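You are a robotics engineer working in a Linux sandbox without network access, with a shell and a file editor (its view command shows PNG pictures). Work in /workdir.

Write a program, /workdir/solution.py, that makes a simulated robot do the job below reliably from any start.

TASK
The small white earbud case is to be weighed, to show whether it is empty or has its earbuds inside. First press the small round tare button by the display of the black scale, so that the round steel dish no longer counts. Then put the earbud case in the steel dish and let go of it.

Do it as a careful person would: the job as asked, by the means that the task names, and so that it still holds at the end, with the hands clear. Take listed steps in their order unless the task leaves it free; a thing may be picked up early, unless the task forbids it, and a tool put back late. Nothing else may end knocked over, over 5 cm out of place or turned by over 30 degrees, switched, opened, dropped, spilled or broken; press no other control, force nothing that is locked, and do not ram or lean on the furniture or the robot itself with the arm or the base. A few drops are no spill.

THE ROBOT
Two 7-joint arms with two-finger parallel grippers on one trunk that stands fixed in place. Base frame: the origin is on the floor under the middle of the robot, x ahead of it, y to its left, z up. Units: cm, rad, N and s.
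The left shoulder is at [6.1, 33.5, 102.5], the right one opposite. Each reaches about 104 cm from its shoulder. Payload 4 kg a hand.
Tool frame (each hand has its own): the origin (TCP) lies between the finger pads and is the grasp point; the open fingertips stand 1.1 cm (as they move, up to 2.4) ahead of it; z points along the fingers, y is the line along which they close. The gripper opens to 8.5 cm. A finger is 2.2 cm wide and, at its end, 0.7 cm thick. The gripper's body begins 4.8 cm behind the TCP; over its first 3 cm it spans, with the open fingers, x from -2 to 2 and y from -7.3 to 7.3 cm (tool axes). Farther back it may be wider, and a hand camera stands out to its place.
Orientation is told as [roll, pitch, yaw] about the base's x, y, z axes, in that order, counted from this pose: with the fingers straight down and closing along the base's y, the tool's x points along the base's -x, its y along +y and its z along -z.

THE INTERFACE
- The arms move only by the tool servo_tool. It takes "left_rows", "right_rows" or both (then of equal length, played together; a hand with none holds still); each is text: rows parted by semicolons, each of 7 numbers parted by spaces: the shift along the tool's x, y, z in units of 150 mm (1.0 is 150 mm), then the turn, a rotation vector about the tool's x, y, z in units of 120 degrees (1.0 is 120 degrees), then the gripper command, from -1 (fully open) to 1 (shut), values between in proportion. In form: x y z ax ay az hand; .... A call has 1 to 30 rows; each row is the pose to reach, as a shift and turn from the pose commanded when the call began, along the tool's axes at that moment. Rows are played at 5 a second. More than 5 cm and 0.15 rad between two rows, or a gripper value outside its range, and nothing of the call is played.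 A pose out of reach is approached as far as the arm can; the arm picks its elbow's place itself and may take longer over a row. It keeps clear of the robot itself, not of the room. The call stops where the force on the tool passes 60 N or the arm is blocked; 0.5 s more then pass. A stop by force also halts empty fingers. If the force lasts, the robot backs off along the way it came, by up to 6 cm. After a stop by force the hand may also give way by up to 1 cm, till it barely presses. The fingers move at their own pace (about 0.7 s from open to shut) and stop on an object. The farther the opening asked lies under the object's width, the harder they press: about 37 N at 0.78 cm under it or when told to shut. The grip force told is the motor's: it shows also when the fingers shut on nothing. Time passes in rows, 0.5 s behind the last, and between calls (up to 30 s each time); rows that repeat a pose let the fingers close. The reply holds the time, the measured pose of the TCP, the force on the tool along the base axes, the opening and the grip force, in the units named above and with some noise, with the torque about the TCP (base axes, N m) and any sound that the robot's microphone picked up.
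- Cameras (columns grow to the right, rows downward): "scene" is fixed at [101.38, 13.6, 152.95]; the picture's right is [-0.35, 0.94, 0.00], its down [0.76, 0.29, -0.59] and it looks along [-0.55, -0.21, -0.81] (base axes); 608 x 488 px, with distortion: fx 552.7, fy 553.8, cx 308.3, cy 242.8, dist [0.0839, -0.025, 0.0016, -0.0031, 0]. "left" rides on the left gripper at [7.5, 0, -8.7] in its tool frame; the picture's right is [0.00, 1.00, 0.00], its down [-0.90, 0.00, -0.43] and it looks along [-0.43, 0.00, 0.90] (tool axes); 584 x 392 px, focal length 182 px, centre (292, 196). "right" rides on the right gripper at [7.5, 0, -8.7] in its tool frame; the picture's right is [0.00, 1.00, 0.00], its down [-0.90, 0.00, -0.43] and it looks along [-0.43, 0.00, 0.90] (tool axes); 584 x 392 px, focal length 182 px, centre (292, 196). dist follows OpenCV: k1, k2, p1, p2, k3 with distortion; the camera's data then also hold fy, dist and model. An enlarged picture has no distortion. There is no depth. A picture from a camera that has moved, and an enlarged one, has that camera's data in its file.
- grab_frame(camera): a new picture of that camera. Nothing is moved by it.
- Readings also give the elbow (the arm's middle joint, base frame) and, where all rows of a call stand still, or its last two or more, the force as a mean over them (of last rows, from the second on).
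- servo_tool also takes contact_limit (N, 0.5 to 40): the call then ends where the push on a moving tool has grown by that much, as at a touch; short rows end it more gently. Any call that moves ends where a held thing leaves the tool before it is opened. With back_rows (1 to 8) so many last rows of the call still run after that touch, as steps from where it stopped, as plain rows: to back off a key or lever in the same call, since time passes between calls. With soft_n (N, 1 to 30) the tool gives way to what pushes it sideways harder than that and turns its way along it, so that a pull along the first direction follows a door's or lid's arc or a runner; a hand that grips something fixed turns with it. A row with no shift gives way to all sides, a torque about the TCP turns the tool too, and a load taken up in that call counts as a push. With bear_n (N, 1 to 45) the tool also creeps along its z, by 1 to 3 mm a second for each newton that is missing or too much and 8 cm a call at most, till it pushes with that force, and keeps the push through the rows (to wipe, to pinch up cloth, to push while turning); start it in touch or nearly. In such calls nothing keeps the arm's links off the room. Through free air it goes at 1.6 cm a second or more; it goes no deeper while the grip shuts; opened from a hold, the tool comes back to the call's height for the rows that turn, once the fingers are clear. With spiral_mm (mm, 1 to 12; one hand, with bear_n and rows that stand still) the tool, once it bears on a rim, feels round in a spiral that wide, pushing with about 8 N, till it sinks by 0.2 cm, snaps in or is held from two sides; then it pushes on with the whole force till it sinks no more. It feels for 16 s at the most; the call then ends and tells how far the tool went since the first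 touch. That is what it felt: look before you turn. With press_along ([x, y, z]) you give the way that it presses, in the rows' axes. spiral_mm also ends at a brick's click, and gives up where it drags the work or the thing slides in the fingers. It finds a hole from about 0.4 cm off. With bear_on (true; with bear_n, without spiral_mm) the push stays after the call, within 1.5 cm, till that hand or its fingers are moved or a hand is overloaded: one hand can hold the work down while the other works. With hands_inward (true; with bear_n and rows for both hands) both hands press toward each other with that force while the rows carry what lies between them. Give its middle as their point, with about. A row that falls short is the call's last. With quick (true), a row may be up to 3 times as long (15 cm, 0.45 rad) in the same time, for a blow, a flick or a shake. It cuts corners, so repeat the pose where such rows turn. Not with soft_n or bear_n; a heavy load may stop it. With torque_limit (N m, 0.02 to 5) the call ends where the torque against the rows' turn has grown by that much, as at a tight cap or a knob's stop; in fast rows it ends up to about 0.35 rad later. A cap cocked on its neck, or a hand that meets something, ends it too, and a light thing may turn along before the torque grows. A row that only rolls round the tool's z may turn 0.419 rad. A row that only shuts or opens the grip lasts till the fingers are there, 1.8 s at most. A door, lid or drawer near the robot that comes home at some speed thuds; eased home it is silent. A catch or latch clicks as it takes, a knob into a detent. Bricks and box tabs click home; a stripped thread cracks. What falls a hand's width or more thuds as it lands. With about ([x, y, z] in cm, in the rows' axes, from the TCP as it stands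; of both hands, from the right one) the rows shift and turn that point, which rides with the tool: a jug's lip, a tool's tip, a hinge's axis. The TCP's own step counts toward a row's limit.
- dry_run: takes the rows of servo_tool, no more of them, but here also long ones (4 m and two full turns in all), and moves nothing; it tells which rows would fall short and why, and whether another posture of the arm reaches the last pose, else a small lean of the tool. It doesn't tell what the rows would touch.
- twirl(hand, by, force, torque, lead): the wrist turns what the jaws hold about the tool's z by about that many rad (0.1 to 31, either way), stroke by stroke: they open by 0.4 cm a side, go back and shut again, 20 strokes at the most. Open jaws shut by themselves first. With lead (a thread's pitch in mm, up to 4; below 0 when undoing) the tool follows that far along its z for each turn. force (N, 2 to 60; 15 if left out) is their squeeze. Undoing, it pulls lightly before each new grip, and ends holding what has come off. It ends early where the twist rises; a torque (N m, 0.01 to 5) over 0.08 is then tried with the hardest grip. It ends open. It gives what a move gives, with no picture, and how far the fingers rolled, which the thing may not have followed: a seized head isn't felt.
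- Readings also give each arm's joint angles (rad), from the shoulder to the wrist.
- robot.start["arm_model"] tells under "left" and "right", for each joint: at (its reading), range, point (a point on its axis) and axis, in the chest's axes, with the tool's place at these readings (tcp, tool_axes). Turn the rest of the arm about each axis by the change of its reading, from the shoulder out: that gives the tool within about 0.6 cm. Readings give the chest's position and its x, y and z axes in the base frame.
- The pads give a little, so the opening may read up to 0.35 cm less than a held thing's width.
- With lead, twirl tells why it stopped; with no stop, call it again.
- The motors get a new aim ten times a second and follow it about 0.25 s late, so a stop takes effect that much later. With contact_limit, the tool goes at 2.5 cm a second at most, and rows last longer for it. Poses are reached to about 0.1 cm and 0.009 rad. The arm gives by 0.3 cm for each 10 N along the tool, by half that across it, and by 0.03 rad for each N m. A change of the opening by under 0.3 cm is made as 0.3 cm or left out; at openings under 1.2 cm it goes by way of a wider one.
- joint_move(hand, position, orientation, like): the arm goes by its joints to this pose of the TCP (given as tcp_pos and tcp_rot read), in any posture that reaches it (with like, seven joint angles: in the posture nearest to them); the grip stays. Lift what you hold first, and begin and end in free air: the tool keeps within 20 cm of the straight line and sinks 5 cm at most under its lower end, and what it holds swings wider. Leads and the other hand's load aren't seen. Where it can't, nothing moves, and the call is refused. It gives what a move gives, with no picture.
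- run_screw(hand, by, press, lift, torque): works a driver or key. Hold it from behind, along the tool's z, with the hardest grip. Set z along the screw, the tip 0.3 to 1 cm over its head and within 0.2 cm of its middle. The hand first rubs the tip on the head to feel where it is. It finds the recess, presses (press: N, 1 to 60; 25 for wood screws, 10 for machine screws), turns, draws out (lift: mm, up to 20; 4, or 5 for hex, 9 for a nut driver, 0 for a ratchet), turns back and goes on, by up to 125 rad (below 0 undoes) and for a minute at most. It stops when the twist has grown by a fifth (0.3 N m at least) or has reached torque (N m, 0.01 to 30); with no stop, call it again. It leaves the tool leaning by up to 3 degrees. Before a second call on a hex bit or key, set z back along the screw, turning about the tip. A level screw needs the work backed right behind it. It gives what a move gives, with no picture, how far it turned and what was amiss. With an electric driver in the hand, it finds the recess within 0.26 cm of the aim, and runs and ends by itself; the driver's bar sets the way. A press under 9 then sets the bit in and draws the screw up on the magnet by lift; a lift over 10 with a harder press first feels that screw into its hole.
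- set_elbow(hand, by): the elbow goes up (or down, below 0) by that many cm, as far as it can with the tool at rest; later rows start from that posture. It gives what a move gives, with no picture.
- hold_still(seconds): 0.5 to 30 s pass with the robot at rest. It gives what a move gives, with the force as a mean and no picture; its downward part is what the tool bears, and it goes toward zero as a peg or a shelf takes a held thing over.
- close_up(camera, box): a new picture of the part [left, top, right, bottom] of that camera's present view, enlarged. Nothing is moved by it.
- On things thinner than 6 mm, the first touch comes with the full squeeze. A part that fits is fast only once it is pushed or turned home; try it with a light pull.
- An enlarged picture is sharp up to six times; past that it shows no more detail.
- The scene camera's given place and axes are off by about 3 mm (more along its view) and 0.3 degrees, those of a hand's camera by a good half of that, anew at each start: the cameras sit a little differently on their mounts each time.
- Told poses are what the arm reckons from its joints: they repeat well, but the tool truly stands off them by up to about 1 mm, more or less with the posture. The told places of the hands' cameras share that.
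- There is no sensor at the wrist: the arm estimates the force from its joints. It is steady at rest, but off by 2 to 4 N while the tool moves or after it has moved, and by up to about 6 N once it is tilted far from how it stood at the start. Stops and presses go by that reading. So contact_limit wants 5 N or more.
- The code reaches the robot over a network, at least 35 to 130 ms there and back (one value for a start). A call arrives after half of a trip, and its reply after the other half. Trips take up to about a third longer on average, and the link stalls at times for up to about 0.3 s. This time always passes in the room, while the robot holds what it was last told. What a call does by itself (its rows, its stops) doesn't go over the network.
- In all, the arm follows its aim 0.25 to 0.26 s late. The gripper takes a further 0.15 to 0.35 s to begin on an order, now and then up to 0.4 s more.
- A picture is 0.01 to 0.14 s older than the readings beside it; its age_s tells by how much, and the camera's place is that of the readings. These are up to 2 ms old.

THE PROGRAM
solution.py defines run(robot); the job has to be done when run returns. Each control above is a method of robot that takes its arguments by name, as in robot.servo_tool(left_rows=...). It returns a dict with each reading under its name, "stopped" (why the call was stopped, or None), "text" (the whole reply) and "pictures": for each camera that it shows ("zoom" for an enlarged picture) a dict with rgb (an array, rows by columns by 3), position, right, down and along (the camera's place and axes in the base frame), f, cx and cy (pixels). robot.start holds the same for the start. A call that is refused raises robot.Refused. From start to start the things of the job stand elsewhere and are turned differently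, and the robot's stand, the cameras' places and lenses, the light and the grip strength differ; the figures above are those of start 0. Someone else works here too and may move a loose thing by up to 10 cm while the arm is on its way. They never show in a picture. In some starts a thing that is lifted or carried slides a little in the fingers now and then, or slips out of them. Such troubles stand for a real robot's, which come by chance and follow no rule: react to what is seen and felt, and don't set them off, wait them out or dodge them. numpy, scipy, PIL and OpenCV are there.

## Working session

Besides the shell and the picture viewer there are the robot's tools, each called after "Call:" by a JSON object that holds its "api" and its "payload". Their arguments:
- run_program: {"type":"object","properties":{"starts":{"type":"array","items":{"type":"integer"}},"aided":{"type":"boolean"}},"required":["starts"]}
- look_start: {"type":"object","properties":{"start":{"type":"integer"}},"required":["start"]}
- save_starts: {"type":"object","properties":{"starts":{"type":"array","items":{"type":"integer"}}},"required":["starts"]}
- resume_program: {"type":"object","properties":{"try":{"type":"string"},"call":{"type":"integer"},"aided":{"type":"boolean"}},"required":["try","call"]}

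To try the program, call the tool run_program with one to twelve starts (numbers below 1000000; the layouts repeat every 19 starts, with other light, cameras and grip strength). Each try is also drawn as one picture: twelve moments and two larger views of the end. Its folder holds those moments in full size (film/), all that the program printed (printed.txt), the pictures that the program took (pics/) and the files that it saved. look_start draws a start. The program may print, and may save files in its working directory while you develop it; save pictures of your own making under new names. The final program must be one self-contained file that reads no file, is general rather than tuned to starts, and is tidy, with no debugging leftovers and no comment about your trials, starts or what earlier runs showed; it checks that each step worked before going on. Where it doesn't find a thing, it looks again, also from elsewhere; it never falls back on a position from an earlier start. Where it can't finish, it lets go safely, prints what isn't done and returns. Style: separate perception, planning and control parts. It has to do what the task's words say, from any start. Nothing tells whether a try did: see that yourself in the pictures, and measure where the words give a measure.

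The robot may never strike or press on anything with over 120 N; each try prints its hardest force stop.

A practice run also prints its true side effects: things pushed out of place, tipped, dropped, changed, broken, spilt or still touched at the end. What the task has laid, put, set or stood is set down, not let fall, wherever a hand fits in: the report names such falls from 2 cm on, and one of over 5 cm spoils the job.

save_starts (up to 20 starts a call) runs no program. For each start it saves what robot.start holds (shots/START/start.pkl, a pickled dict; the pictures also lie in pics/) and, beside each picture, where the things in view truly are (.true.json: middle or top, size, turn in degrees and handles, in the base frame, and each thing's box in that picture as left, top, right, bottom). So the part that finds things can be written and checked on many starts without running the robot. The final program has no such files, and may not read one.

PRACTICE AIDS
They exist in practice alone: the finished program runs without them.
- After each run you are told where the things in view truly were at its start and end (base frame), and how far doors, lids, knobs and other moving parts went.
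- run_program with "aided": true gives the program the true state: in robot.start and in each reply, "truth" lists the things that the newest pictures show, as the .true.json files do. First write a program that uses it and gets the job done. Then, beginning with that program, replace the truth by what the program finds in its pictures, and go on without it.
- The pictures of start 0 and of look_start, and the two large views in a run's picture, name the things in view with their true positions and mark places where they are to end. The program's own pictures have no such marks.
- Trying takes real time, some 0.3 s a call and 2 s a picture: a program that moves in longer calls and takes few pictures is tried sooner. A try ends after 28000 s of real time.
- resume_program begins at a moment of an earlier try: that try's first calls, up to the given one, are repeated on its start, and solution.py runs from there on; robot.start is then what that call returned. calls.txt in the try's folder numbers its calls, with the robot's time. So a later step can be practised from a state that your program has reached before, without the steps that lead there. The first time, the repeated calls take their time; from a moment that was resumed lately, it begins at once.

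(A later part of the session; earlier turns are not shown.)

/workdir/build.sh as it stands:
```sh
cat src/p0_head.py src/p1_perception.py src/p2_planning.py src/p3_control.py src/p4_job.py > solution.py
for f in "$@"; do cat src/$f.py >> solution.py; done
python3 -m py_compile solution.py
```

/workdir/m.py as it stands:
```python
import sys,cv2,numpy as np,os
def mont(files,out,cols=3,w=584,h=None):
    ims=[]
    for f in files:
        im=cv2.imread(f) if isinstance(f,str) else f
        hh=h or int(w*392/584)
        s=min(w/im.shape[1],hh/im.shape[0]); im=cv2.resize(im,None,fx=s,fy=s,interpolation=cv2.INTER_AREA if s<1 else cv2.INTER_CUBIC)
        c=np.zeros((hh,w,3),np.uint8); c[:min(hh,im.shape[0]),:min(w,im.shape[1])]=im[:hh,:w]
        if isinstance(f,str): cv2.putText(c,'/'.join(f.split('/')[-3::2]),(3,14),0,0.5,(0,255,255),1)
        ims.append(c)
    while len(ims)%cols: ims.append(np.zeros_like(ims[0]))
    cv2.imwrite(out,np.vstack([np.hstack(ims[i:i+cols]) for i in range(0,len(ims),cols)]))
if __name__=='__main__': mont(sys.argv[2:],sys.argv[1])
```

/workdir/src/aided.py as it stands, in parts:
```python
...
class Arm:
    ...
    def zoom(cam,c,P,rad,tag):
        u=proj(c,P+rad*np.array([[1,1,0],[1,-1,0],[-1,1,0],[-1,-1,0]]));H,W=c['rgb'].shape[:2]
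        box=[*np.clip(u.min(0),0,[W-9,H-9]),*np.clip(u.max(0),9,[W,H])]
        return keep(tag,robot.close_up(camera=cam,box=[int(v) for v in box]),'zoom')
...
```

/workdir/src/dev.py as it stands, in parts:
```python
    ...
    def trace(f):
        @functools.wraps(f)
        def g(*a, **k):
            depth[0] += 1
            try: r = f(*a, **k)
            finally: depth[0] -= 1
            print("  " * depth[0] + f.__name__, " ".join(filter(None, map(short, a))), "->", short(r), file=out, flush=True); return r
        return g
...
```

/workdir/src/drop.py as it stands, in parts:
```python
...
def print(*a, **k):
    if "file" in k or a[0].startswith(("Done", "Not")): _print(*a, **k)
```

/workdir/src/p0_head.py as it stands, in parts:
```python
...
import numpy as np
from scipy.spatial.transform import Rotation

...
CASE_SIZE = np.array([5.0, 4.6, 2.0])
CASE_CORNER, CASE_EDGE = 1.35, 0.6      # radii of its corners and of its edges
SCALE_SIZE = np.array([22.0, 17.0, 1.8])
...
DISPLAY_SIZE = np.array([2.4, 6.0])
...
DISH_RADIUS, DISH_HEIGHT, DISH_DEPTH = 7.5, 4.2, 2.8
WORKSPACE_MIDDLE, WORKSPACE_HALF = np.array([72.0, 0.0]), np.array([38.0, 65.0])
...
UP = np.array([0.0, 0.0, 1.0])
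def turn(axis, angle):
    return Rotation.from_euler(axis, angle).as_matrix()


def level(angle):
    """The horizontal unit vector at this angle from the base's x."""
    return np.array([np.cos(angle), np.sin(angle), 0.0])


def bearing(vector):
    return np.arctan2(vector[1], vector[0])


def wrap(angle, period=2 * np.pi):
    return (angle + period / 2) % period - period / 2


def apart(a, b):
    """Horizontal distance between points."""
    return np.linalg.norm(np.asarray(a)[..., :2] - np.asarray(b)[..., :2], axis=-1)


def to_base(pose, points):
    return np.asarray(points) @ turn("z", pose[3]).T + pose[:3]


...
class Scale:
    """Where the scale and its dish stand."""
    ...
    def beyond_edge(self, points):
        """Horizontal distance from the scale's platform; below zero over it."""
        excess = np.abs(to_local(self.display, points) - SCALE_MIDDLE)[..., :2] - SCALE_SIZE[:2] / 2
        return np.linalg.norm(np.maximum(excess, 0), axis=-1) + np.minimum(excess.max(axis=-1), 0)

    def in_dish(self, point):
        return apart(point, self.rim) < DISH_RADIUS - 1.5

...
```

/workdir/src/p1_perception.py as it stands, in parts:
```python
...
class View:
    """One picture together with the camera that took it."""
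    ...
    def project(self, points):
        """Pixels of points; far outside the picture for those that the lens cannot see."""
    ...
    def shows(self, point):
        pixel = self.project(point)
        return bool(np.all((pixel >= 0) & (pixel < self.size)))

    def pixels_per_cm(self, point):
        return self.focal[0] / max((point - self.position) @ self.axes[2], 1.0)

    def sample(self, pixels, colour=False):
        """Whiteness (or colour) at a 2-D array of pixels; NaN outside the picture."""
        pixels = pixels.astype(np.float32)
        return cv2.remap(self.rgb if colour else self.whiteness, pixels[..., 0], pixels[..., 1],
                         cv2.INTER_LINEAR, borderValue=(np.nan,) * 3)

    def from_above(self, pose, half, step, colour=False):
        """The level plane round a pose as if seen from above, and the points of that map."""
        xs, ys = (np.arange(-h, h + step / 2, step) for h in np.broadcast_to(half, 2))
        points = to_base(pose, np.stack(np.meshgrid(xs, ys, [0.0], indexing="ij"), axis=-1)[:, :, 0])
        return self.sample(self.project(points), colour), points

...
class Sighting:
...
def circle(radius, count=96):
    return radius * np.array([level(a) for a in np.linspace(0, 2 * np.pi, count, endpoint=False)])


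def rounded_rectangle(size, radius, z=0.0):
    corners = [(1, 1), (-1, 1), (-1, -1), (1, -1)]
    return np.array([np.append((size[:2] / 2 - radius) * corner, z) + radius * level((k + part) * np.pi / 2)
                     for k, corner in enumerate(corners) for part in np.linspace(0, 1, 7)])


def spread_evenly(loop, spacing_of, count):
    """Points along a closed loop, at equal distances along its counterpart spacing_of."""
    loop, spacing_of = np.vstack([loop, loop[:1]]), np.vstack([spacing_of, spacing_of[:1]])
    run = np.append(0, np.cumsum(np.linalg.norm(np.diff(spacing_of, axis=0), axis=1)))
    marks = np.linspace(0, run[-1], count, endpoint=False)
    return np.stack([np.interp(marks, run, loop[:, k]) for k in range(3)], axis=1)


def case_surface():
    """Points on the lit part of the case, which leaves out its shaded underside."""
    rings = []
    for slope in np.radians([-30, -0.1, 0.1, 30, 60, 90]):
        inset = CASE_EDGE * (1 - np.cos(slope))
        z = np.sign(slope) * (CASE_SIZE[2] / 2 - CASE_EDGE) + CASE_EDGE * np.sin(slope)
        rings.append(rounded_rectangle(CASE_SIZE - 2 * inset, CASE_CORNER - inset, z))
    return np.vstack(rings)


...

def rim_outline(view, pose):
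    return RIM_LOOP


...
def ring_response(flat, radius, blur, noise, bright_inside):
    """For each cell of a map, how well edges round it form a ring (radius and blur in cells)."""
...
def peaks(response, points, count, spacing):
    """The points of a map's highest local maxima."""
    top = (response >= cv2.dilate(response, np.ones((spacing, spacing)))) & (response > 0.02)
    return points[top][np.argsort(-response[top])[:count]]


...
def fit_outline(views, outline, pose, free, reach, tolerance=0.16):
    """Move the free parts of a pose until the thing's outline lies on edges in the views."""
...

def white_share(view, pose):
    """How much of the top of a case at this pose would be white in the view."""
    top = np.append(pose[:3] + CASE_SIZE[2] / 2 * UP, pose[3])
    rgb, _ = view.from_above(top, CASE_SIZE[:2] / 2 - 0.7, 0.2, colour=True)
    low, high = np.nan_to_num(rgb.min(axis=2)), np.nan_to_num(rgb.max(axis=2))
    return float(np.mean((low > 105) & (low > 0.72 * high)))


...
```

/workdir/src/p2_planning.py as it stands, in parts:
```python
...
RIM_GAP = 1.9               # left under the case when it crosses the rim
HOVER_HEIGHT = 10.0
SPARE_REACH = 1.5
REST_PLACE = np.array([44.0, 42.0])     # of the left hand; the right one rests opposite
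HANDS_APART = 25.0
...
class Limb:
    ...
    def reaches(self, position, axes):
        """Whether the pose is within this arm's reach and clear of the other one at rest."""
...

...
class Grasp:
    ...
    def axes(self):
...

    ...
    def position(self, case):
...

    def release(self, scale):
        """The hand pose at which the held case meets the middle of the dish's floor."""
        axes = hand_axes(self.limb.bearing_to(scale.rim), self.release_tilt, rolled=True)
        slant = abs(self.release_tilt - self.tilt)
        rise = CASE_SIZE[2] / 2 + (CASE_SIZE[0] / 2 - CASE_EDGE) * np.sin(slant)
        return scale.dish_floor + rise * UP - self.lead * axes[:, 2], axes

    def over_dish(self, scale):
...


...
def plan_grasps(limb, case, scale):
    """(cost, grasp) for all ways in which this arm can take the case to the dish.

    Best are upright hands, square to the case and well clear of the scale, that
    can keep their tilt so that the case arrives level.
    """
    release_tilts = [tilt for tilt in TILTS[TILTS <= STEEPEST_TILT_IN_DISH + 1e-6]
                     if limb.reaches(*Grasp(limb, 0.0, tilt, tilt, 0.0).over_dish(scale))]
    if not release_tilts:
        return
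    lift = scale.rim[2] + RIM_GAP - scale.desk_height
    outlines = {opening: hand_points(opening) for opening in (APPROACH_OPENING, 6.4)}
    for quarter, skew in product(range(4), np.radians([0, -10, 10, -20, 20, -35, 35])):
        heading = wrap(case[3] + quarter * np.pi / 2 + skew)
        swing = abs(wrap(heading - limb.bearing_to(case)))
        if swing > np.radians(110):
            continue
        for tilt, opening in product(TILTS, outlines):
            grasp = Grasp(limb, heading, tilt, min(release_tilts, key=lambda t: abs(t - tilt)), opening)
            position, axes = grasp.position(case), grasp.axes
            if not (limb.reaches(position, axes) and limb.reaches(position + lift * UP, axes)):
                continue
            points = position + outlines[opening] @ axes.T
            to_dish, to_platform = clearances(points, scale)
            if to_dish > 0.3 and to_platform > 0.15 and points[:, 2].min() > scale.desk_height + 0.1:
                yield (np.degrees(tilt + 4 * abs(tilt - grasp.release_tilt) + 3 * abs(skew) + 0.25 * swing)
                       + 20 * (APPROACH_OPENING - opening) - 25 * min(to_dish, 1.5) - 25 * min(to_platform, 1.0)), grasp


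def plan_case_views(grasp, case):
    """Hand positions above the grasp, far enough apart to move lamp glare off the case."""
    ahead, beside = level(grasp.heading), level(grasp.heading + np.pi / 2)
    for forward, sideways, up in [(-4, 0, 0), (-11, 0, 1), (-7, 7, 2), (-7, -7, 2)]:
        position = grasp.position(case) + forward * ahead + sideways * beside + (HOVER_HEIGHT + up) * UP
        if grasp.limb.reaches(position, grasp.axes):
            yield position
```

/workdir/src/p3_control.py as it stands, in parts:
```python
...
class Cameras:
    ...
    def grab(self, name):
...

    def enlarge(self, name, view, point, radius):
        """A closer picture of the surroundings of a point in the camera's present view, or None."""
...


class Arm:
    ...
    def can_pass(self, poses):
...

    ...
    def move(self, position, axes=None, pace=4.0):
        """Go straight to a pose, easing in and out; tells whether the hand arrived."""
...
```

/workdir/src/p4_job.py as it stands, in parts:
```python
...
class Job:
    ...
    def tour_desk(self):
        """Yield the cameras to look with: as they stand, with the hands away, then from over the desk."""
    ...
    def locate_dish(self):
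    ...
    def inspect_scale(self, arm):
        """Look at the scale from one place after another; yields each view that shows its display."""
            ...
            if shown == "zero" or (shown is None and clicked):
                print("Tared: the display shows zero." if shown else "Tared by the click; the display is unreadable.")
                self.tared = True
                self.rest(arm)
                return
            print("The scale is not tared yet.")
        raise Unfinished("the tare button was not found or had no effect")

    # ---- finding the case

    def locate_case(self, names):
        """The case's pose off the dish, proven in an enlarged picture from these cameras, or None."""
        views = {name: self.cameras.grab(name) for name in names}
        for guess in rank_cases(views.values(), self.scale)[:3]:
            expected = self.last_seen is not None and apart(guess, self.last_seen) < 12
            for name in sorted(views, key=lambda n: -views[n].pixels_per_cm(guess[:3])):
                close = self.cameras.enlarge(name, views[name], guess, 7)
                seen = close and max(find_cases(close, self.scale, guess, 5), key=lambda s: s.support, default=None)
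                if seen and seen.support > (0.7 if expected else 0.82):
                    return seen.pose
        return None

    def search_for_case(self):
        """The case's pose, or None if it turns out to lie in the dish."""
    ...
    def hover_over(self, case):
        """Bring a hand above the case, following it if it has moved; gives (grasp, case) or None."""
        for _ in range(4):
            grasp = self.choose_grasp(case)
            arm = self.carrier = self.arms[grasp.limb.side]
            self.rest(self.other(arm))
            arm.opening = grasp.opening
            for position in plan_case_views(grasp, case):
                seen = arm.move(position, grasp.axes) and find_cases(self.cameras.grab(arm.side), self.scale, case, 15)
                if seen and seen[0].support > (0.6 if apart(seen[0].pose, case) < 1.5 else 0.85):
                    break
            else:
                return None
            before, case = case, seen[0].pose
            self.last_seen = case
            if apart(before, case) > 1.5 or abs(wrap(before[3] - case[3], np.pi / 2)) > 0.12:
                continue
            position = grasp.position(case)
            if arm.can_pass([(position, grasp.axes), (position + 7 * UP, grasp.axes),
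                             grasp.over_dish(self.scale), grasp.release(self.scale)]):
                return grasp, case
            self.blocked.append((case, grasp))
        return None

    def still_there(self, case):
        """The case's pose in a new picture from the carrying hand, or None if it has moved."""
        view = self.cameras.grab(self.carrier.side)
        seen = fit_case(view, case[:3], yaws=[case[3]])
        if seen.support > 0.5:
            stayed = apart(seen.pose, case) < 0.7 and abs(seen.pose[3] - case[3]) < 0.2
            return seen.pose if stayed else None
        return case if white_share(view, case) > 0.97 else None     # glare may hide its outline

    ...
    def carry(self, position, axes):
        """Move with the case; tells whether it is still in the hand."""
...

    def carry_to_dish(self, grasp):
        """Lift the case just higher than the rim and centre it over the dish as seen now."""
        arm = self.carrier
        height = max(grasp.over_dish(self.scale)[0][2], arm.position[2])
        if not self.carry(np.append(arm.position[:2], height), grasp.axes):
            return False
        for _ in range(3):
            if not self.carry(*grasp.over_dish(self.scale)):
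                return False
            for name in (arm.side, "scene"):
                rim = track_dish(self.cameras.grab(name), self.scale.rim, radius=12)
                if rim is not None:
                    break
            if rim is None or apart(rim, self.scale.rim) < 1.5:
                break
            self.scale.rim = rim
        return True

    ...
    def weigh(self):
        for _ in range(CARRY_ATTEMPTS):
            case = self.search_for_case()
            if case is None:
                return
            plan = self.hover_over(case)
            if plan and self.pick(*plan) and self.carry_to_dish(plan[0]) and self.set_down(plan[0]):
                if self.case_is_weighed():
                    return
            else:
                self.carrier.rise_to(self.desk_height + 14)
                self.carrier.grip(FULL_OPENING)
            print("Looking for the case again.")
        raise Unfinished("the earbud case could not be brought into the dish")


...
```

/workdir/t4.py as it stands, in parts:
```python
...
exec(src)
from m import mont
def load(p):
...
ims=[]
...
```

View /workdir/view/a.png

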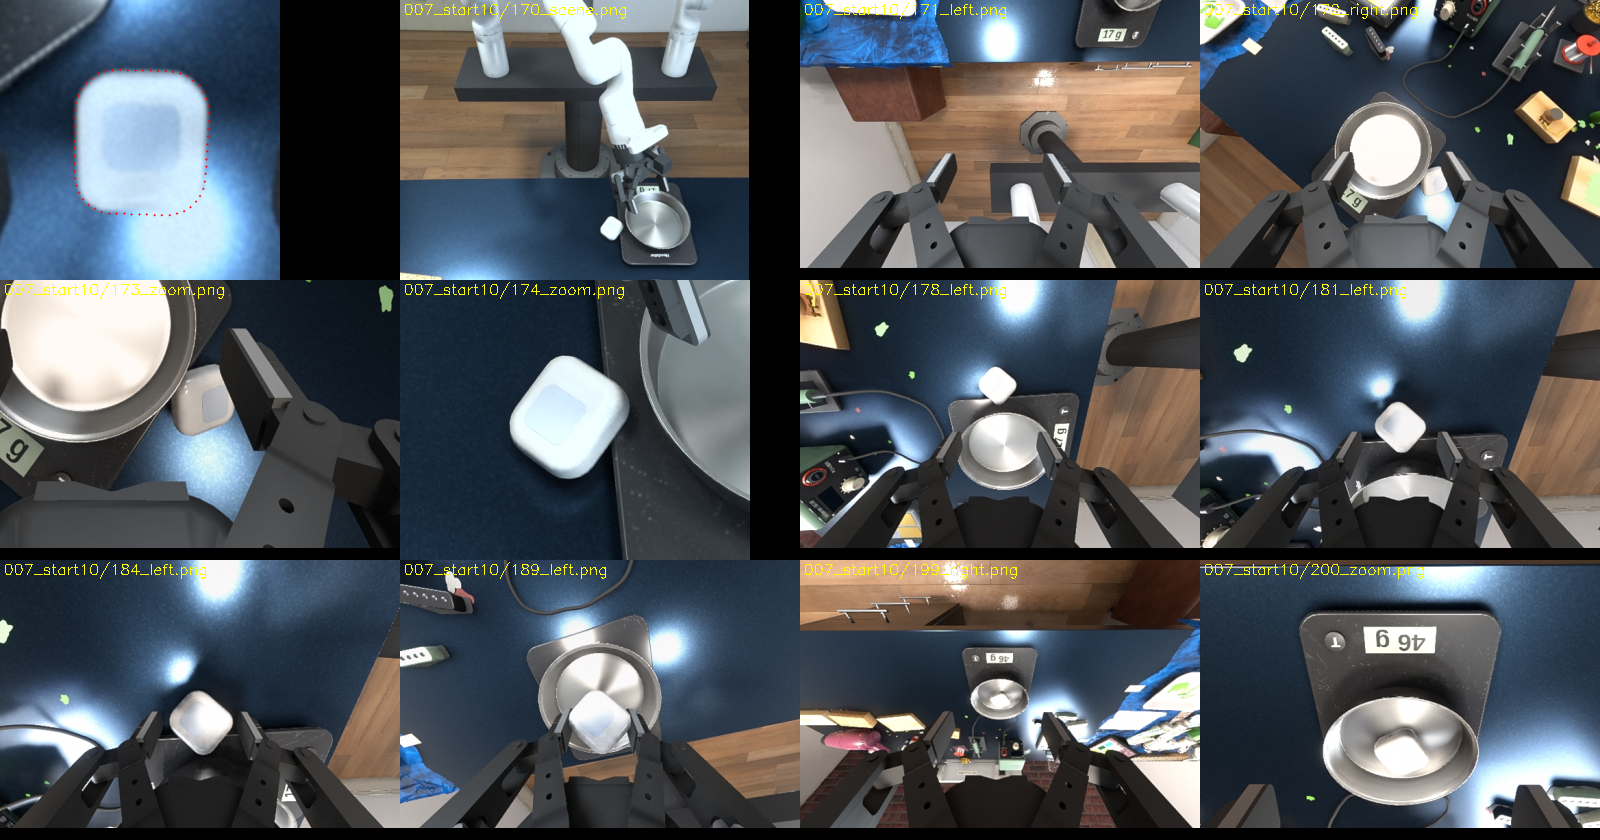

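```bash
cd /workdir && cp -r src src_v1 && python3 - <<'E'
def sub(f,a,b):
    s=open(f).read(); assert s.count(a)==1,(f,a,s.count(a)); open(f,'w').write(s.replace(a,b))
def between(f,a,b,new):
    s=open(f).read(); i=s.index(a); j=s.index(b,i) if b else len(s); open(f,'w').write(s[:i]+new+s[j:])
sub('src/p0_head.py','from scipy.spatial.transform','from scipy.spatial import ConvexHull\nfrom scipy.spatial.transform')
P='src/p1_perception.py'
between(P,'def case_surface():','def rim_outline','''class Posture:
    """How the case looks when it rests on one of its sides.

    In every posture, its pose is that of the point half a thickness above its support.
    """

    def __init__(self, axes, ring):
        self.ring = ring        # radius and spread of the ring that its outline resembles
        size = CASE_SIZE - 2 * CASE_EDGE
        core = np.vstack([rounded_rectangle(size, CASE_CORNER - CASE_EDGE, z) for z in (-size[2] / 2, size[2] / 2)])
        core = core @ axes.T
        core[:, 2] += CASE_EDGE - CASE_SIZE[2] / 2 - core[:, 2].min()
        lit = np.vstack([circle(np.cos(s), 24) + np.sin(s) * UP for s in np.radians([-30, 0, 30, 60, 90])])
        points = (core[:, None] + CASE_EDGE * lit).reshape(-1, 3)
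        self.surface = points[ConvexHull(points).vertices]      # without the shaded underside
        self.middle = (points[:, 2].min() + points[:, 2].max()) / 2

    def outline(self, view, pose):
        pixels = view.project(to_base(pose, self.surface))
        hull = cv2.convexHull(pixels.astype(np.float32), returnPoints=False).ravel()
        return spread_evenly(self.surface[hull], pixels[hull], 64)


LYING = Posture(np.eye(3), ring=(2.65, 0.36))
ALL_POSTURES = [LYING, Posture(turn("x", np.pi / 2), ring=(1.8, 0.7)), Posture(turn("y", np.pi / 2), ring=(1.8, 0.7))]
RIM_LOOP = circle(DISH_RADIUS)
DISPLAY_LOOP = spread_evenly(*[rounded_rectangle(DISPLAY_SIZE, 0.05)] * 2, 64)


''')
between(P,'def white_share','',r'''def white_share(view, pose, posture=LYING):
    """How much of a case at this pose would be white, or the pale grey of its label, in the view."""
    loop = view.project(to_base(pose, posture.outline(view, pose)))
    middle = loop.mean(axis=0)
    rgb = view.sample(middle + np.linspace(0.2, 0.7, 6)[:, None, None] * (loop - middle), colour=True)
    low, high = np.nan_to_num(rgb.min(axis=2)), np.nan_to_num(rgb.max(axis=2))
    return float(np.mean((low > 90) & (low > 0.6 * high)))


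def fit_case(view, point, posture, yaws=np.radians([0, 45, 90, 135])):
    """The best fit of the case's outline near a point."""
    fits = (fit_outline([view], posture.outline, np.append(point, yaw), (0, 1, 3), reach=0.9) for yaw in yaws)
    seen = max(fits, key=lambda s: s.support)
    return Sighting(seen.pose, seen.support if white_share(view, seen.pose, posture) > 0.8 else 0.0)


def find_cases(view, scale, postures, near=WORKSPACE_MIDDLE, half=WORKSPACE_HALF):
    """Whatever looks like the case on the desk or on the scale's platform, best first."""
    step, found = 0.2, []
    for posture in postures:
        height = scale.desk_height + CASE_SIZE[2] / 2 + posture.middle
        flat, points = view.from_above(np.append(near[:2], [height, 0]), half, step)
        response = ring_response(flat, *np.divide(posture.ring, step), 15, True)
        for point, raised in product(peaks(response, points, 14, 15), (0, SCALE_SIZE[2])):
            start = point + raised * (point - view.position) / (point - view.position)[2] - posture.middle * UP
            beyond = scale.beyond_edge(start)
            if not scale.in_dish(start) and (beyond < 1 if raised else beyond > -1):
                found.append(fit_case(view, start, posture))
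    return sorted((s for s in found if s.support > 0.45), key=lambda s: -s.support)


def rank_cases(views, scale, postures):
    """Places where the case may lie, led by those that several views show well."""
    groups = []
    for index, view in enumerate(views):
        for seen in find_cases(view, scale, postures):
            merit = max(seen.support - 0.5, 0) * min(view.pixels_per_cm(seen.pose[:3]) / 5, 1)
            group = next((g for g in groups if apart(next(iter(g.values()))[1], seen.pose) < 2), None)
            if group is None:
                groups.append({index: (merit, seen.pose)})
            else:
                group.setdefault(index, (merit, seen.pose))
    groups.sort(key=lambda g: -sum(merit for merit, _ in g.values()))
    return [max(g.values(), key=lambda entry: entry[0])[1] for g in groups]


''')
E
cat > t7.py <<'E'
exec(open('t4.py').read().split('np.set_print')[0])
import time
np.set_printoptions(precision=2,suppress=True)
def key(p): return int(p.split('/')[-1].split('_')[0])
def test(files,sc,true):
  for p in files:
    v=View(load(p))
    if not v.shows(true): continue
    o=[];t=time.time()
    for ps in ALL_POSTURES:
        S=find_cases(v,sc,[ps],true+[1,1,0],15)
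        o.append('%.2f d%.1f y%4.0f'%(S[0].support,apart(S[0].pose,true),wrap(np.degrees(S[0].pose[3]),180)) if S else ' '*15)
    print(p.split('/')[-1].ljust(16),'%.0f'%v.pixels_per_cm(true),' | '.join(o),'%.1fs'%(time.time()-t))
if __name__=='__main__':
  z=sorted(glob.glob('runs/007_start5/pics/*.png'),key=key)
  test(z[-26:],Scale(np.array([60.4,5,75.8,0]),np.array([70.8,5,80.])),np.array([76.4,-8.2,75]))
  z=sorted(glob.glob('runs/007_start14/pics/*.png'),key=key)
  test(z[-6:],Scale(np.array([55.4,5,75.8,0]),np.array([65.8,5,80.])),np.array([71.9,-7.9,75]))
  z=sorted(glob.glob('runs/007_start10/pics/*.png'),key=key)
  test(z[-11:-3],Scale(np.array([60.4,15,75.8,0]),np.array([70.8,15,80.])),np.array([71.3,4.6,75]))
E
python3 t7.py
```

```text
1100_scene.png   8 0.45 d19.4 y  35 | 0.83 d0.4 y  34 | 0.45 d11.8 y -44 0.5s
1102_right.png   8 0.47 d1.5 y  36 |                 | 0.94 d0.3 y -54 0.4s
1111_left.png    4 0.59 d2.4 y  69 | 0.89 d0.3 y  31 | 0.97 d0.1 y -51 0.5s
1112_zoom.png    12 0.58 d2.2 y -19 | 0.84 d0.2 y  27 | 0.97 d0.1 y -55 0.5s
1114_scene.png   8                 | 0.88 d0.4 y  34 | 1.00 d0.5 y -55 0.4s
1123_left.png    6 0.75 d2.3 y  38 | 0.70 d0.5 y  34 | 1.00 d0.1 y -54 0.3s
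1124_scene.png   8                 | 0.88 d0.4 y  34 | 1.00 d0.5 y -55 0.3s
1125_zoom.png    39                 | 0.80 d0.4 y  34 | 1.00 d0.5 y -55 0.1s
1126_zoom.png    27 0.75 d2.3 y  38 | 0.52 d0.8 y   9 | 0.91 d0.1 y -52 0.2s
1129_right.png   9                 | 0.70 d0.1 y  36 | 0.91 d0.2 y -54 0.3s
1131_right.png   9 0.45 d1.2 y  26 |                 |                 0.3s
1133_right.png   8 0.67 d9.9 y -48 | 0.70 d0.3 y  37 | 1.00 d0.3 y -54 0.3s
1135_right.png   8 0.48 d1.5 y  36 | 0.52 d0.6 y  49 | 0.94 d0.3 y -54 0.4s
471_scene.png    6 0.94 d0.6 y  54 | 0.56 d0.7 y -43 | 0.73 d0.9 y  49 0.4s
473_right.png    8 1.00 d0.2 y  55 | 0.66 d6.8 y  83 | 0.58 d6.5 y  -6 0.4s
474_zoom.png     20 1.00 d0.2 y  55 | 0.67 d7.2 y  89 | 0.62 d6.9 y  -1 0.4s
476_right.png    8 0.98 d0.3 y  55 | 0.48 d18.3 y   8 | 0.50 d19.2 y  80 0.4s
479_right.png    12 0.83 d0.1 y  54 |                 |                 0.4s
170_scene.png    7 1.00 d0.6 y -39 | 0.52 d0.6 y -76 | 0.53 d12.6 y   1 0.5s
172_right.png    8 0.53 d5.1 y -82 | 0.45 d13.7 y  15 | 0.45 d0.6 y -35 0.4s
173_zoom.png     19 0.58 d5.1 y   7 | 0.50 d0.3 y  57 | 0.48 d0.5 y -33 0.4s
174_zoom.png     37 0.89 d0.6 y -39 | 0.47 d0.6 y -79 | 0.47 d0.6 y  10 0.1s
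178_left.png     9 0.84 d0.4 y -44 | 0.45 d7.1 y -90 |                 0.3s
181_left.png     12 0.48 d0.5 y -45 |                 |                 0.4s
184_left.png     15 0.58 d0.7 y  40 |                 | 0.45 d0.9 y  64 0.5s
```

```bash
cd /workdir && cat > ed.py <<'E'
def sub(f,a,b):
    s=open(f).read(); assert s.count(a)==1,(f,a,s.count(a)); open(f,'w').write(s.replace(a,b))
def between(f,a,b,new):
    s=open(f).read(); i=s.index(a); j=s.index(b,i) if b else len(s); open(f,'w').write(s[:i]+new+s[j:])
P0,P1,P2,P3,P4=['src/'+n+'.py' for n in('p0_head','p1_perception','p2_planning','p3_control','p4_job')]
E
python3 - <<'E'
from ed import *
between(P1,'    return sorted((s for s in found if s.support > 0.45)','',r'''    distinct = []
    for seen in sorted(found, key=lambda s: -s.support):
        if seen.support > 0.45 and all(apart(seen.pose, better.pose) > 2.5 for better in distinct):
            distinct.append(seen)
    return distinct


def rank_cases(views, scale, postures):
    """Places where the case may lie, led by those that several views show well."""
    groups = []
    for view in views:
        for seen in find_cases(view, scale, postures):
            merit = max(seen.support - 0.5, 0) * min(view.pixels_per_cm(seen.pose[:3]) / 5, 1)
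            group = next((g for g in groups if apart(g[0][1], seen.pose) < 2), None)
            if group is None:
                groups.append([(merit, seen.pose)])
            else:
                group.append((merit, seen.pose))
    groups.sort(key=lambda g: -sum(merit for merit, _ in g))
    return [max(g, key=lambda entry: entry[0])[1] for g in groups]


''')
sub(P2,'''    def release(self, scale):''','''    def lifted(self, case, scale):
        """Where the hand has the case above the rim's height.

        On the way up it leaves the dish's flared wall, or else draws in over the desk.
        """
        drift = np.clip(scale.rim[0] - case[0], -LIFT_DRIFT, LIFT_DRIFT) * level(0.0)
        if apart(case, scale.rim) < DISH_RADIUS + 3.5:
            drift = LIFT_DRIFT / 2 * level(bearing(case[:3] - scale.rim))
        elif scale.beyond_edge(case[:3] + drift) < 7:
            drift = 0
        return self.position(case) + drift + (scale.rim[2] + RIM_GAP + CASE_SIZE[2] / 2 - case[2]) * UP

    def release(self, scale):''')
sub(P2,'HOVER_HEIGHT = 10.0\n','HOVER_HEIGHT = 10.0\nLIFT_DRIFT = 4.0\n')
sub(P2,'    lift = scale.rim[2] + RIM_GAP - scale.desk_height\n','')
sub(P2,'limb.reaches(position + lift * UP, axes)','limb.reaches(grasp.lifted(case, scale), axes)')
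sub(P4,'''    def carry_to_dish(self, grasp):''','''    def carry_to_dish(self, grasp, case):''')
sub(P4,'''        height = max(grasp.over_dish(self.scale)[0][2], arm.position[2])
        if not self.carry(np.append(arm.position[:2], height), grasp.axes):''','''        if not self.carry(grasp.lifted(case, self.scale), grasp.axes):''')
sub(P4,'self.carry_to_dish(plan[0])','self.carry_to_dish(*plan)')
sub(P4,'''            position = grasp.position(case)
            if arm.can_pass([(position, grasp.axes), (position + 7 * UP, grasp.axes),
''','''            if arm.can_pass([(grasp.position(case), grasp.axes), (grasp.lifted(case, self.scale), grasp.axes),
''')
sub(P4,'rank_cases(views.values(), self.scale)','rank_cases(views.values(), self.scale, self.postures)')
sub(P4,'''                seen = close and max(find_cases(close, self.scale, guess, 5), key=lambda s: s.support, default=None)
                if seen and seen.support > (0.7 if expected else 0.82):
                    return seen.pose
''','''                seen = close and find_cases(close, self.scale, self.postures, guess, 5)
                if seen and seen[0].support > (0.7 if expected else 0.82):
                    return seen[0].pose
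''')
sub(P4,'''                seen = arm.move(position, grasp.axes) and find_cases(self.cameras.grab(arm.side), self.scale, case, 15)
''','''                seen = (arm.move(position, grasp.axes)
                        and find_cases(self.cameras.grab(arm.side), self.scale, self.postures, case, 15))
''')
sub(P4,'''        seen = fit_case(view, case[:3], yaws=[case[3]])
''','''        seen = max((fit_case(view, case[:3], posture, [case[3]]) for posture in self.postures), key=lambda s: s.support)
''')
sub(P4,'''    # ---- finding the case

''','''    # ---- finding the case

    @property
    def postures(self):
        """The case lies flat, unless it has fallen from the hand."""
        return ALL_POSTURES if self.picked_from else [LYING]

''')
E
cat > src/probe.py <<'E'


def run(robot):
    job = Job(robot); job.locate_dish(); out = open("probe.txt", "w")
    for v in job.inspect_scale(job.arms["left"]): break
    true = np.array([t for t in robot.start["truth"] if t["name"] == "earbud case"][0]["centre"])
    for stage, names in enumerate(job.tour_desk()):
        views = {name: job.cameras.grab(name) for name in names}
        G = [g for g in rank_cases(views.values(), job.scale, ALL_POSTURES)]
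        print(stage, "true rank", [i for i, g in enumerate(G) if apart(g, true) < 3], file=out)
        for guess in [g for g in G if apart(g, true) > 3][:3]:
            for name in views:
                close = job.cameras.enlarge(name, views[name], guess, 7)
                if close:
                    S = [find_cases(close, job.scale, [p], guess, 5) for p in ALL_POSTURES]
                    print(" ", name, (guess[:2] - job.scale.rim[:2]).round(), [round(float(s[0].support), 2) if s else 0 for s in S], file=out)
E
sh build.sh probe
```

```text
(no output)
```

Call:
{"api": "run_program", "payload": {"starts": [3,7,12,17], "aided": true}}

```text
start 3: the program ran to its end; ended at 74 s after 81 calls; force stops 0; side effects: none; picture: runs/008_start3/film.png
truly, at the start (base frame, cm): kitchen scale tare button middle [60.4, -0.5, 75.9], slid to -0.0 (shut 0.0, open 0.2); earbud case middle [59.1, -34.4, 75.0], turned -110.0 degrees; parts dish middle [70.8, 5.0, 77.9], turned -90.0 degrees; kitchen scale middle [69.0, 5.0, 74.9], turned -90.0 degrees
truly, at the end (base frame, cm): kitchen scale tare button middle [60.4, -0.5, 75.9], slid to -0.0 (shut 0.0, open 0.2); earbud case middle [59.1, -34.4, 75.0], turned -110.0 degrees; parts dish middle [70.8, 5.0, 77.9], turned -90.0 degrees; white foam tray middle [71.5, 60.0, 75.1], turned -93.0 degrees
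truly, parts that move: kitchen scale tare button slides from 0 (shut) to 2 (open) mm: -0 at the start, -0 to -0 on the way, -0 at the end; temperature dial turns from 0 (shut) to 270 (open) degrees: 135 at the start, 135 to 135 on the way, 135 at the end; tester power button slides from 0 (shut) to 2 (open) mm: -0 at the start, -0 to -0 on the way, -0 at the end; soldering station power button slides from 0 (shut) to 2 (open) mm: -0 at the start, -0 to -0 on the way, -0 at the end

start 7: the program ran to its end; ended at 74 s after 89 calls; force stops 0; side effects: none; picture: runs/008_start7/film.png
truly, at the start (base frame, cm): kitchen scale tare button middle [65.4, -0.5, 75.9], slid to -0.0 (shut 0.0, open 0.2); earbud case middle [91.6, -13.1, 75.0], turned -86.0 degrees; parts dish middle [75.8, 5.0, 77.9], turned -90.0 degrees; kitchen scale middle [74.0, 5.0, 74.9], turned -90.0 degrees
truly, at the end (base frame, cm): kitchen scale tare button middle [65.4, -0.5, 75.9], slid to -0.0 (shut 0.0, open 0.2); earbud case middle [91.6, -13.1, 75.0], turned -86.0 degrees; parts dish middle [75.8, 5.0, 77.9], turned -90.0 degrees
truly, parts that move: kitchen scale tare button slides from 0 (shut) to 2 (open) mm: -0 at the start, -0 to -0 on the way, -0 at the end

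start 12: the program ran to its end; ended at 81 s after 94 calls; force stops 0; side effects: none; picture: runs/008_start12/film.png
truly, at the start (base frame, cm): kitchen scale tare button middle [65.4, 9.5, 75.9], slid to -0.0 (shut 0.0, open 0.2); earbud case middle [80.4, -26.7, 75.0], turned -131.0 degrees; parts dish middle [75.8, 15.0, 77.9], turned -90.0 degrees; kitchen scale middle [74.0, 15.0, 74.9], turned -90.0 degrees
truly, at the end (base frame, cm): kitchen scale tare button middle [65.4, 9.5, 75.9], slid to -0.0 (shut 0.0, open 0.2); earbud case middle [80.4, -26.7, 75.0], turned -131.0 degrees; parts dish middle [75.8, 15.0, 77.9], turned -90.0 degrees
truly, parts that move: kitchen scale tare button slides from 0 (shut) to 2 (open) mm: -0 at the start, -0 to -0 on the way, -0 at the end

start 17: the program ran to its end; ended at 70 s after 70 calls; force stops 0; side effects: none; picture: runs/008_start17/film.png
truly, at the start (base frame, cm): kitchen scale tare button middle [55.4, -0.5, 75.9], slid to -0.0 (shut 0.0, open 0.2); earbud case middle [80.3, -12.0, 75.0], turned 34.0 degrees; parts dish middle [65.8, 5.0, 77.9], turned -90.0 degrees; kitchen scale middle [64.0, 5.0, 74.9], turned -90.0 degrees
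truly, at the end (base frame, cm): kitchen scale tare button middle [55.4, -0.5, 75.9], slid to -0.0 (shut 0.0, open 0.2); earbud case middle [80.3, -12.0, 75.0], turned 34.0 degrees; parts dish middle [65.8, 5.0, 77.9], turned -90.0 degrees; white foam tray middle [66.5, 60.0, 75.1], turned -93.0 degrees
truly, parts that move: kitchen scale tare button slides from 0 (shut) to 2 (open) mm: -0 at the start, -0 to -0 on the way, -0 at the end; tester power button slides from 0 (shut) to 2 (open) mm: -0 at the start, -0 to -0 on the way, -0 at the end; temperature dial turns from 0 (shut) to 270 (open) degrees: 135 at the start, 135 to 135 on the way, 135 at the end; soldering station power button slides from 0 (shut) to 2 (open) mm: -0 at the start, -0 to -0 on the way, -0 at the end; dryer switch slides from 0 (shut) to 24 (open) mm: 0 at the start, 0 to 0 on the way, 0 at the end
```

```bash
cd /workdir && for s in 3 7 12 17; do echo == $s; grep "rank" runs/008_start$s/probe.txt | tr '\n' ';'; echo; grep -v rank runs/008_start$s/probe.txt | python3 -c "
import sys,re
for l in sys.stdin:
    v=eval(l[l.rindex('['):])
    if max(v)>0.66: print(l.rstrip())
"; done
```

```text
== 3
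0 true rank [0];1 true rank [0];2 true rank [0];3 true rank [0];4 true rank [0];5 true rank [0];6 true rank [0];7 true rank [0];8 true rank [0];9 true rank [0];
  right [ 17. -52.] [0.78, 0.5, 0]
  left [ 16. -57.] [0.77, 0, 0.45]
  right [ 16. -57.] [0.78, 0.64, 0.67]
  right [ 16. -52.] [0.81, 0.53, 0.58]
  right [ 15. -50.] [0.78, 0.58, 0.69]
  right [ 16. -51.] [0.7, 0.7, 0.72]
  right [ 14. -49.] [0.66, 0.7, 0.77]
== 7
0 true rank [0];1 true rank [0];2 true rank [0];3 true rank [0];4 true rank [0];5 true rank [0];6 true rank [0];7 true rank [0];8 true rank [0];9 true rank [0];
  scene [18. 27.] [0, 0.78, 0.75]
  right [ 17. -52.] [0.81, 0.52, 0.62]
  left [ 16. -57.] [0.73, 0, 0]
  right [ 16. -57.] [0.8, 0.72, 0]
  scene [18. 27.] [0, 0.77, 0.75]
  right [ 17. -52.] [0.86, 0.53, 0.59]
  scene [18. 27.] [0, 0.73, 0.7]
  scene [18. 27.] [0, 0.77, 0.75]
  scene [18. 27.] [0, 0.78, 0.75]
  left [28. 22.] [0.78, 0, 0]
  scene [18. 27.] [0, 0.75, 0.75]
  scene [18. 27.] [0, 0.77, 0.75]
  scene [18. 27.] [0, 0.77, 0.75]
  right [-10.  -3.] [0.52, 0.7, 0.7]
  scene [18. 27.] [0, 0.78, 0.77]
  right [ 30. -39.] [0, 0.64, 0.67]
  scene [18. 27.] [0, 0.78, 0.73]
  right [ 15. -49.] [0.72, 0.62, 0.64]
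  right [-10.  -5.] [0.5, 0.67, 0.64]
== 12
0 true rank [0, 8];1 true rank [0, 12];2 true rank [0];3 true rank [0];4 true rank [0];5 true rank [0];6 true rank [0];7 true rank [0];8 true rank [0];9 true rank [0];
  right [ 15. -77.] [0.67, 0, 0]
  left [ 30. -39.] [0, 0.7, 0.72]
  left [ 28. -38.] [0, 0.67, 0.73]
  left [-10.   1.] [0, 0.7, 0.62]
  right [-22. -40.] [0.62, 0.55, 0.69]
  right [-10.  -4.] [0.55, 0.67, 0.66]
== 17
0 true rank [0, 16];1 true rank [0];2 true rank [0];3 true rank [0];4 true rank [0];5 true rank [];6 true rank [0];7 true rank [0];8 true rank [0];9 true rank [0];
  left [ 34. -45.] [0, 0.72, 0.69]
  left [ 30. -40.] [0, 0.67, 0.66]
  right [ 34. -32.] [0, 0.58, 0.67]
```

```bash
cd /workdir && cat > t8.py <<'E'
from t6 import *
rows=[]
for s,(x,y) in {3:(70.8,5),7:(75.8,5),12:(75.8,15),17:(65.8,5)}.items():
    sc=Scale(np.array([x-10.4,y,75.8,0]),np.array([x,y,80.]))
    for p in sorted(glob.glob(f'runs/008_start{s}/pics/*zoom.png'))[1:]:
        v=View(load(p)); ray=v.axes[2]+((v.size/2-v.centre)/v.focal)@v.axes[:2]; g=v.position+ray*(75-v.position[2])/ray[2]
        for k,ps in enumerate(ALL_POSTURES):
            S=find_cases(v,sc,[ps],g,5)
            if S and S[0].support>0.7: rows.append((S[0].support,k,p,S[0].pose,tuple((S[0].pose[:2]-[x,y]).round()//3),k))
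rows.sort(key=lambda r:-r[0]);seen=set();ims=[]
for sup,k,p,pose,key,_ in rows:
    if (key,p.split('/')[1]) in seen: continue
    seen.add((key,p.split('/')[1]));v=View(load(p));im=cv2.imread(p)
    for q in v.project(to_base(pose,ALL_POSTURES[k].outline(v,pose))): cv2.circle(im,tuple(int(t) for t in q),2,(0,0,255),-1)
    cv2.putText(im,'%.2f p%d'%(sup,k),(5,40),0,1.3,(0,255,255),3);ims.append(im)
mont(ims[:10],'view/a.png',5,300,240)
E
python3 t8.py
```

```text
(no output)
```

View /workdir/view/a.png

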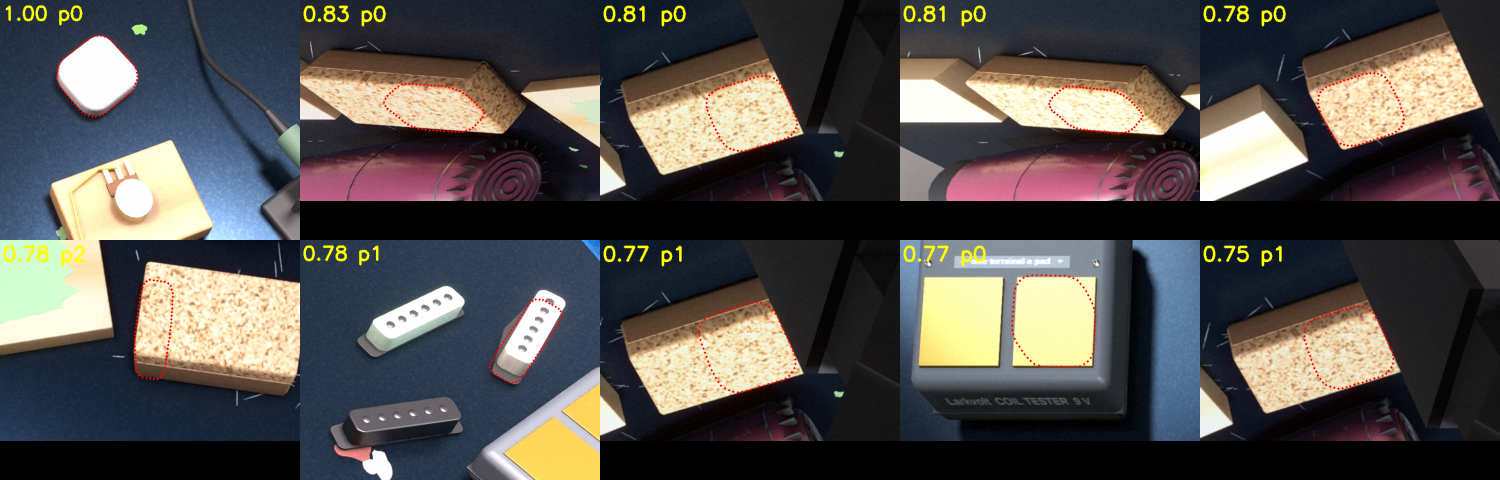

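```bash
cd /workdir && cat > t9.py <<'E'
from t6 import *
import pickle,os
def key(p): return int(p.split('/')[-1].split('_')[0])
def stats(v,pose,ps):
    loop = v.project(to_base(pose, ps.outline(v, pose))); middle = loop.mean(axis=0)
    rgb = np.nan_to_num(v.sample(middle + np.linspace(0.2, 0.7, 6)[:, None, None] * (loop - middle), colour=True))
    low=rgb.min(axis=2);high=rgb.max(axis=2)
    grain=np.abs(low-(np.roll(low,2,1)+np.roll(low,-2,1))/2)
    return np.percentile(grain,75),np.median(rgb[...,2]/high),np.median(low),np.percentile(low/high,10)
F=[];T=[]
for s,(x,y) in {3:(70.8,5),7:(75.8,5),12:(75.8,15),17:(65.8,5)}.items():
    sc=Scale(np.array([x-10.4,y,75.8,0]),np.array([x,y,80.]))
    for p in sorted(glob.glob(f'runs/008_start{s}/pics/*zoom.png'))[1:]:
        v=View(load(p)); ray=v.axes[2]+((v.size/2-v.centre)/v.focal)@v.axes[:2]; g=v.position+ray*(75-v.position[2])/ray[2]
        for k,ps in enumerate(ALL_POSTURES):
            S=find_cases(v,sc,[ps],g,5)
            if S and 0.95>S[0].support>0.66: F.append((S[0].support,k,*(S[0].pose[:2]-[x,y]),*stats(v,S[0].pose,ps)))
for d in sorted(glob.glob('runs/00[567]_*')):
    m=re.search(r'find_display \[ ?(\S+) +(\S+)',open(d+'/trace.txt').read());x,y=map(float,m.groups())
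    sc=Scale(np.array([x-10.4,y,75.8,0]),np.array([x,y,80.]))
    for p in sorted(glob.glob(d+'/pics/*.png'),key=key)[8:60]:
        v=View(load(p))
        if v.position[2]>125 and 'zoom' not in p: continue
        ray=v.axes[2]+((v.size/2-v.centre)/v.focal)@v.axes[:2]; g=v.position+ray*(75-v.position[2])/ray[2]
        for ps in ([LYING,ALL_POSTURES[2]] if '007_start5' in d else [LYING]):
            S=find_cases(v,sc,[ps],g,8)
            if S and S[0].support>0.87: T.append(stats(v,S[0].pose,ps))
T=np.array(T);print(len(T));print(np.percentile(T,[0,1,5,50,95,99,100],axis=0))
F=np.array(F);F=F[np.argsort(-F[:,0])];seen=set()
for r in F:
    k=(r[1],r[2]//4,r[3]//4)
    if k not in seen: seen.add(k);print(r)
E
python3 t9.py
```

```text
203
[[  0.25   0.88 141.88   0.68]
 [  0.26   0.93 179.76   0.69]
 [  0.36   0.96 205.01   0.82]
 [  0.87   1.   243.7    0.97]
 [  2.4    1.   254.64   1.  ]
 [  3.28   1.   254.74   1.  ]
 [  5.5    1.   254.75   1.  ]]
[  0.83   0.    16.03 -54.3   23.15   0.75 182.76   0.65]
[  0.81   0.    16.01 -51.9   28.51   0.8  203.19   0.65]
[  0.78   2.    13.12 -49.08  32.42   0.72 182.69   0.6 ]
[  0.78   0.    15.29 -57.01  28.87   0.72 180.88   0.63]
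[  0.78   1.    17.71  26.84   8.94   1.   253.52   0.89]
[  0.77   1.    13.97 -51.87  28.88   0.77 184.93   0.61]
[  0.77   0.    28.6   21.43   1.84   0.74 187.21   0.7 ]
[  0.75   2.    17.77  26.64   7.12   1.   253.37   0.89]
[  0.73   0.    15.74 -55.76  19.94   0.71 167.64   0.61]
[  0.72   2.    33.95 -44.57  42.66   0.92 219.96   0.83]
[  0.72   2.    29.7  -38.78  25.71   0.88 178.61   0.22]
[  0.72   0.    14.4  -50.25  30.14   0.75 189.92   0.63]
[  0.7    1.   -10.02  -3.18  79.93   1.   251.52   0.9 ]
[  0.7    1.   -10.38   3.08  54.08   0.99 222.46   0.97]
[  0.7    2.   -10.4    3.25  55.66   0.99 223.86   0.97]
[  0.7    2.    -9.99  -3.36  78.9    1.   251.67   0.9 ]
[  0.7    1.    34.09 -44.74  42.94   0.92 220.71   0.83]
[  0.69   1.    29.85 -38.96  16.15   0.88 205.39   0.23]
[  0.67   0.   -12.16 -38.85   1.56    nan 235.31    nan]
[  0.67   0.    15.35 -76.33   2.75   0.83 210.21   0.74]
[  0.67   1.    32.95 -43.49  21.6    0.91 170.46   0.85]/workdir/t9.py:9: RuntimeWarning: invalid value encountered in divide
  return np.percentile(grain,75),np.median(rgb[...,2]/high),np.median(low),np.percentile(low/high,10)
```

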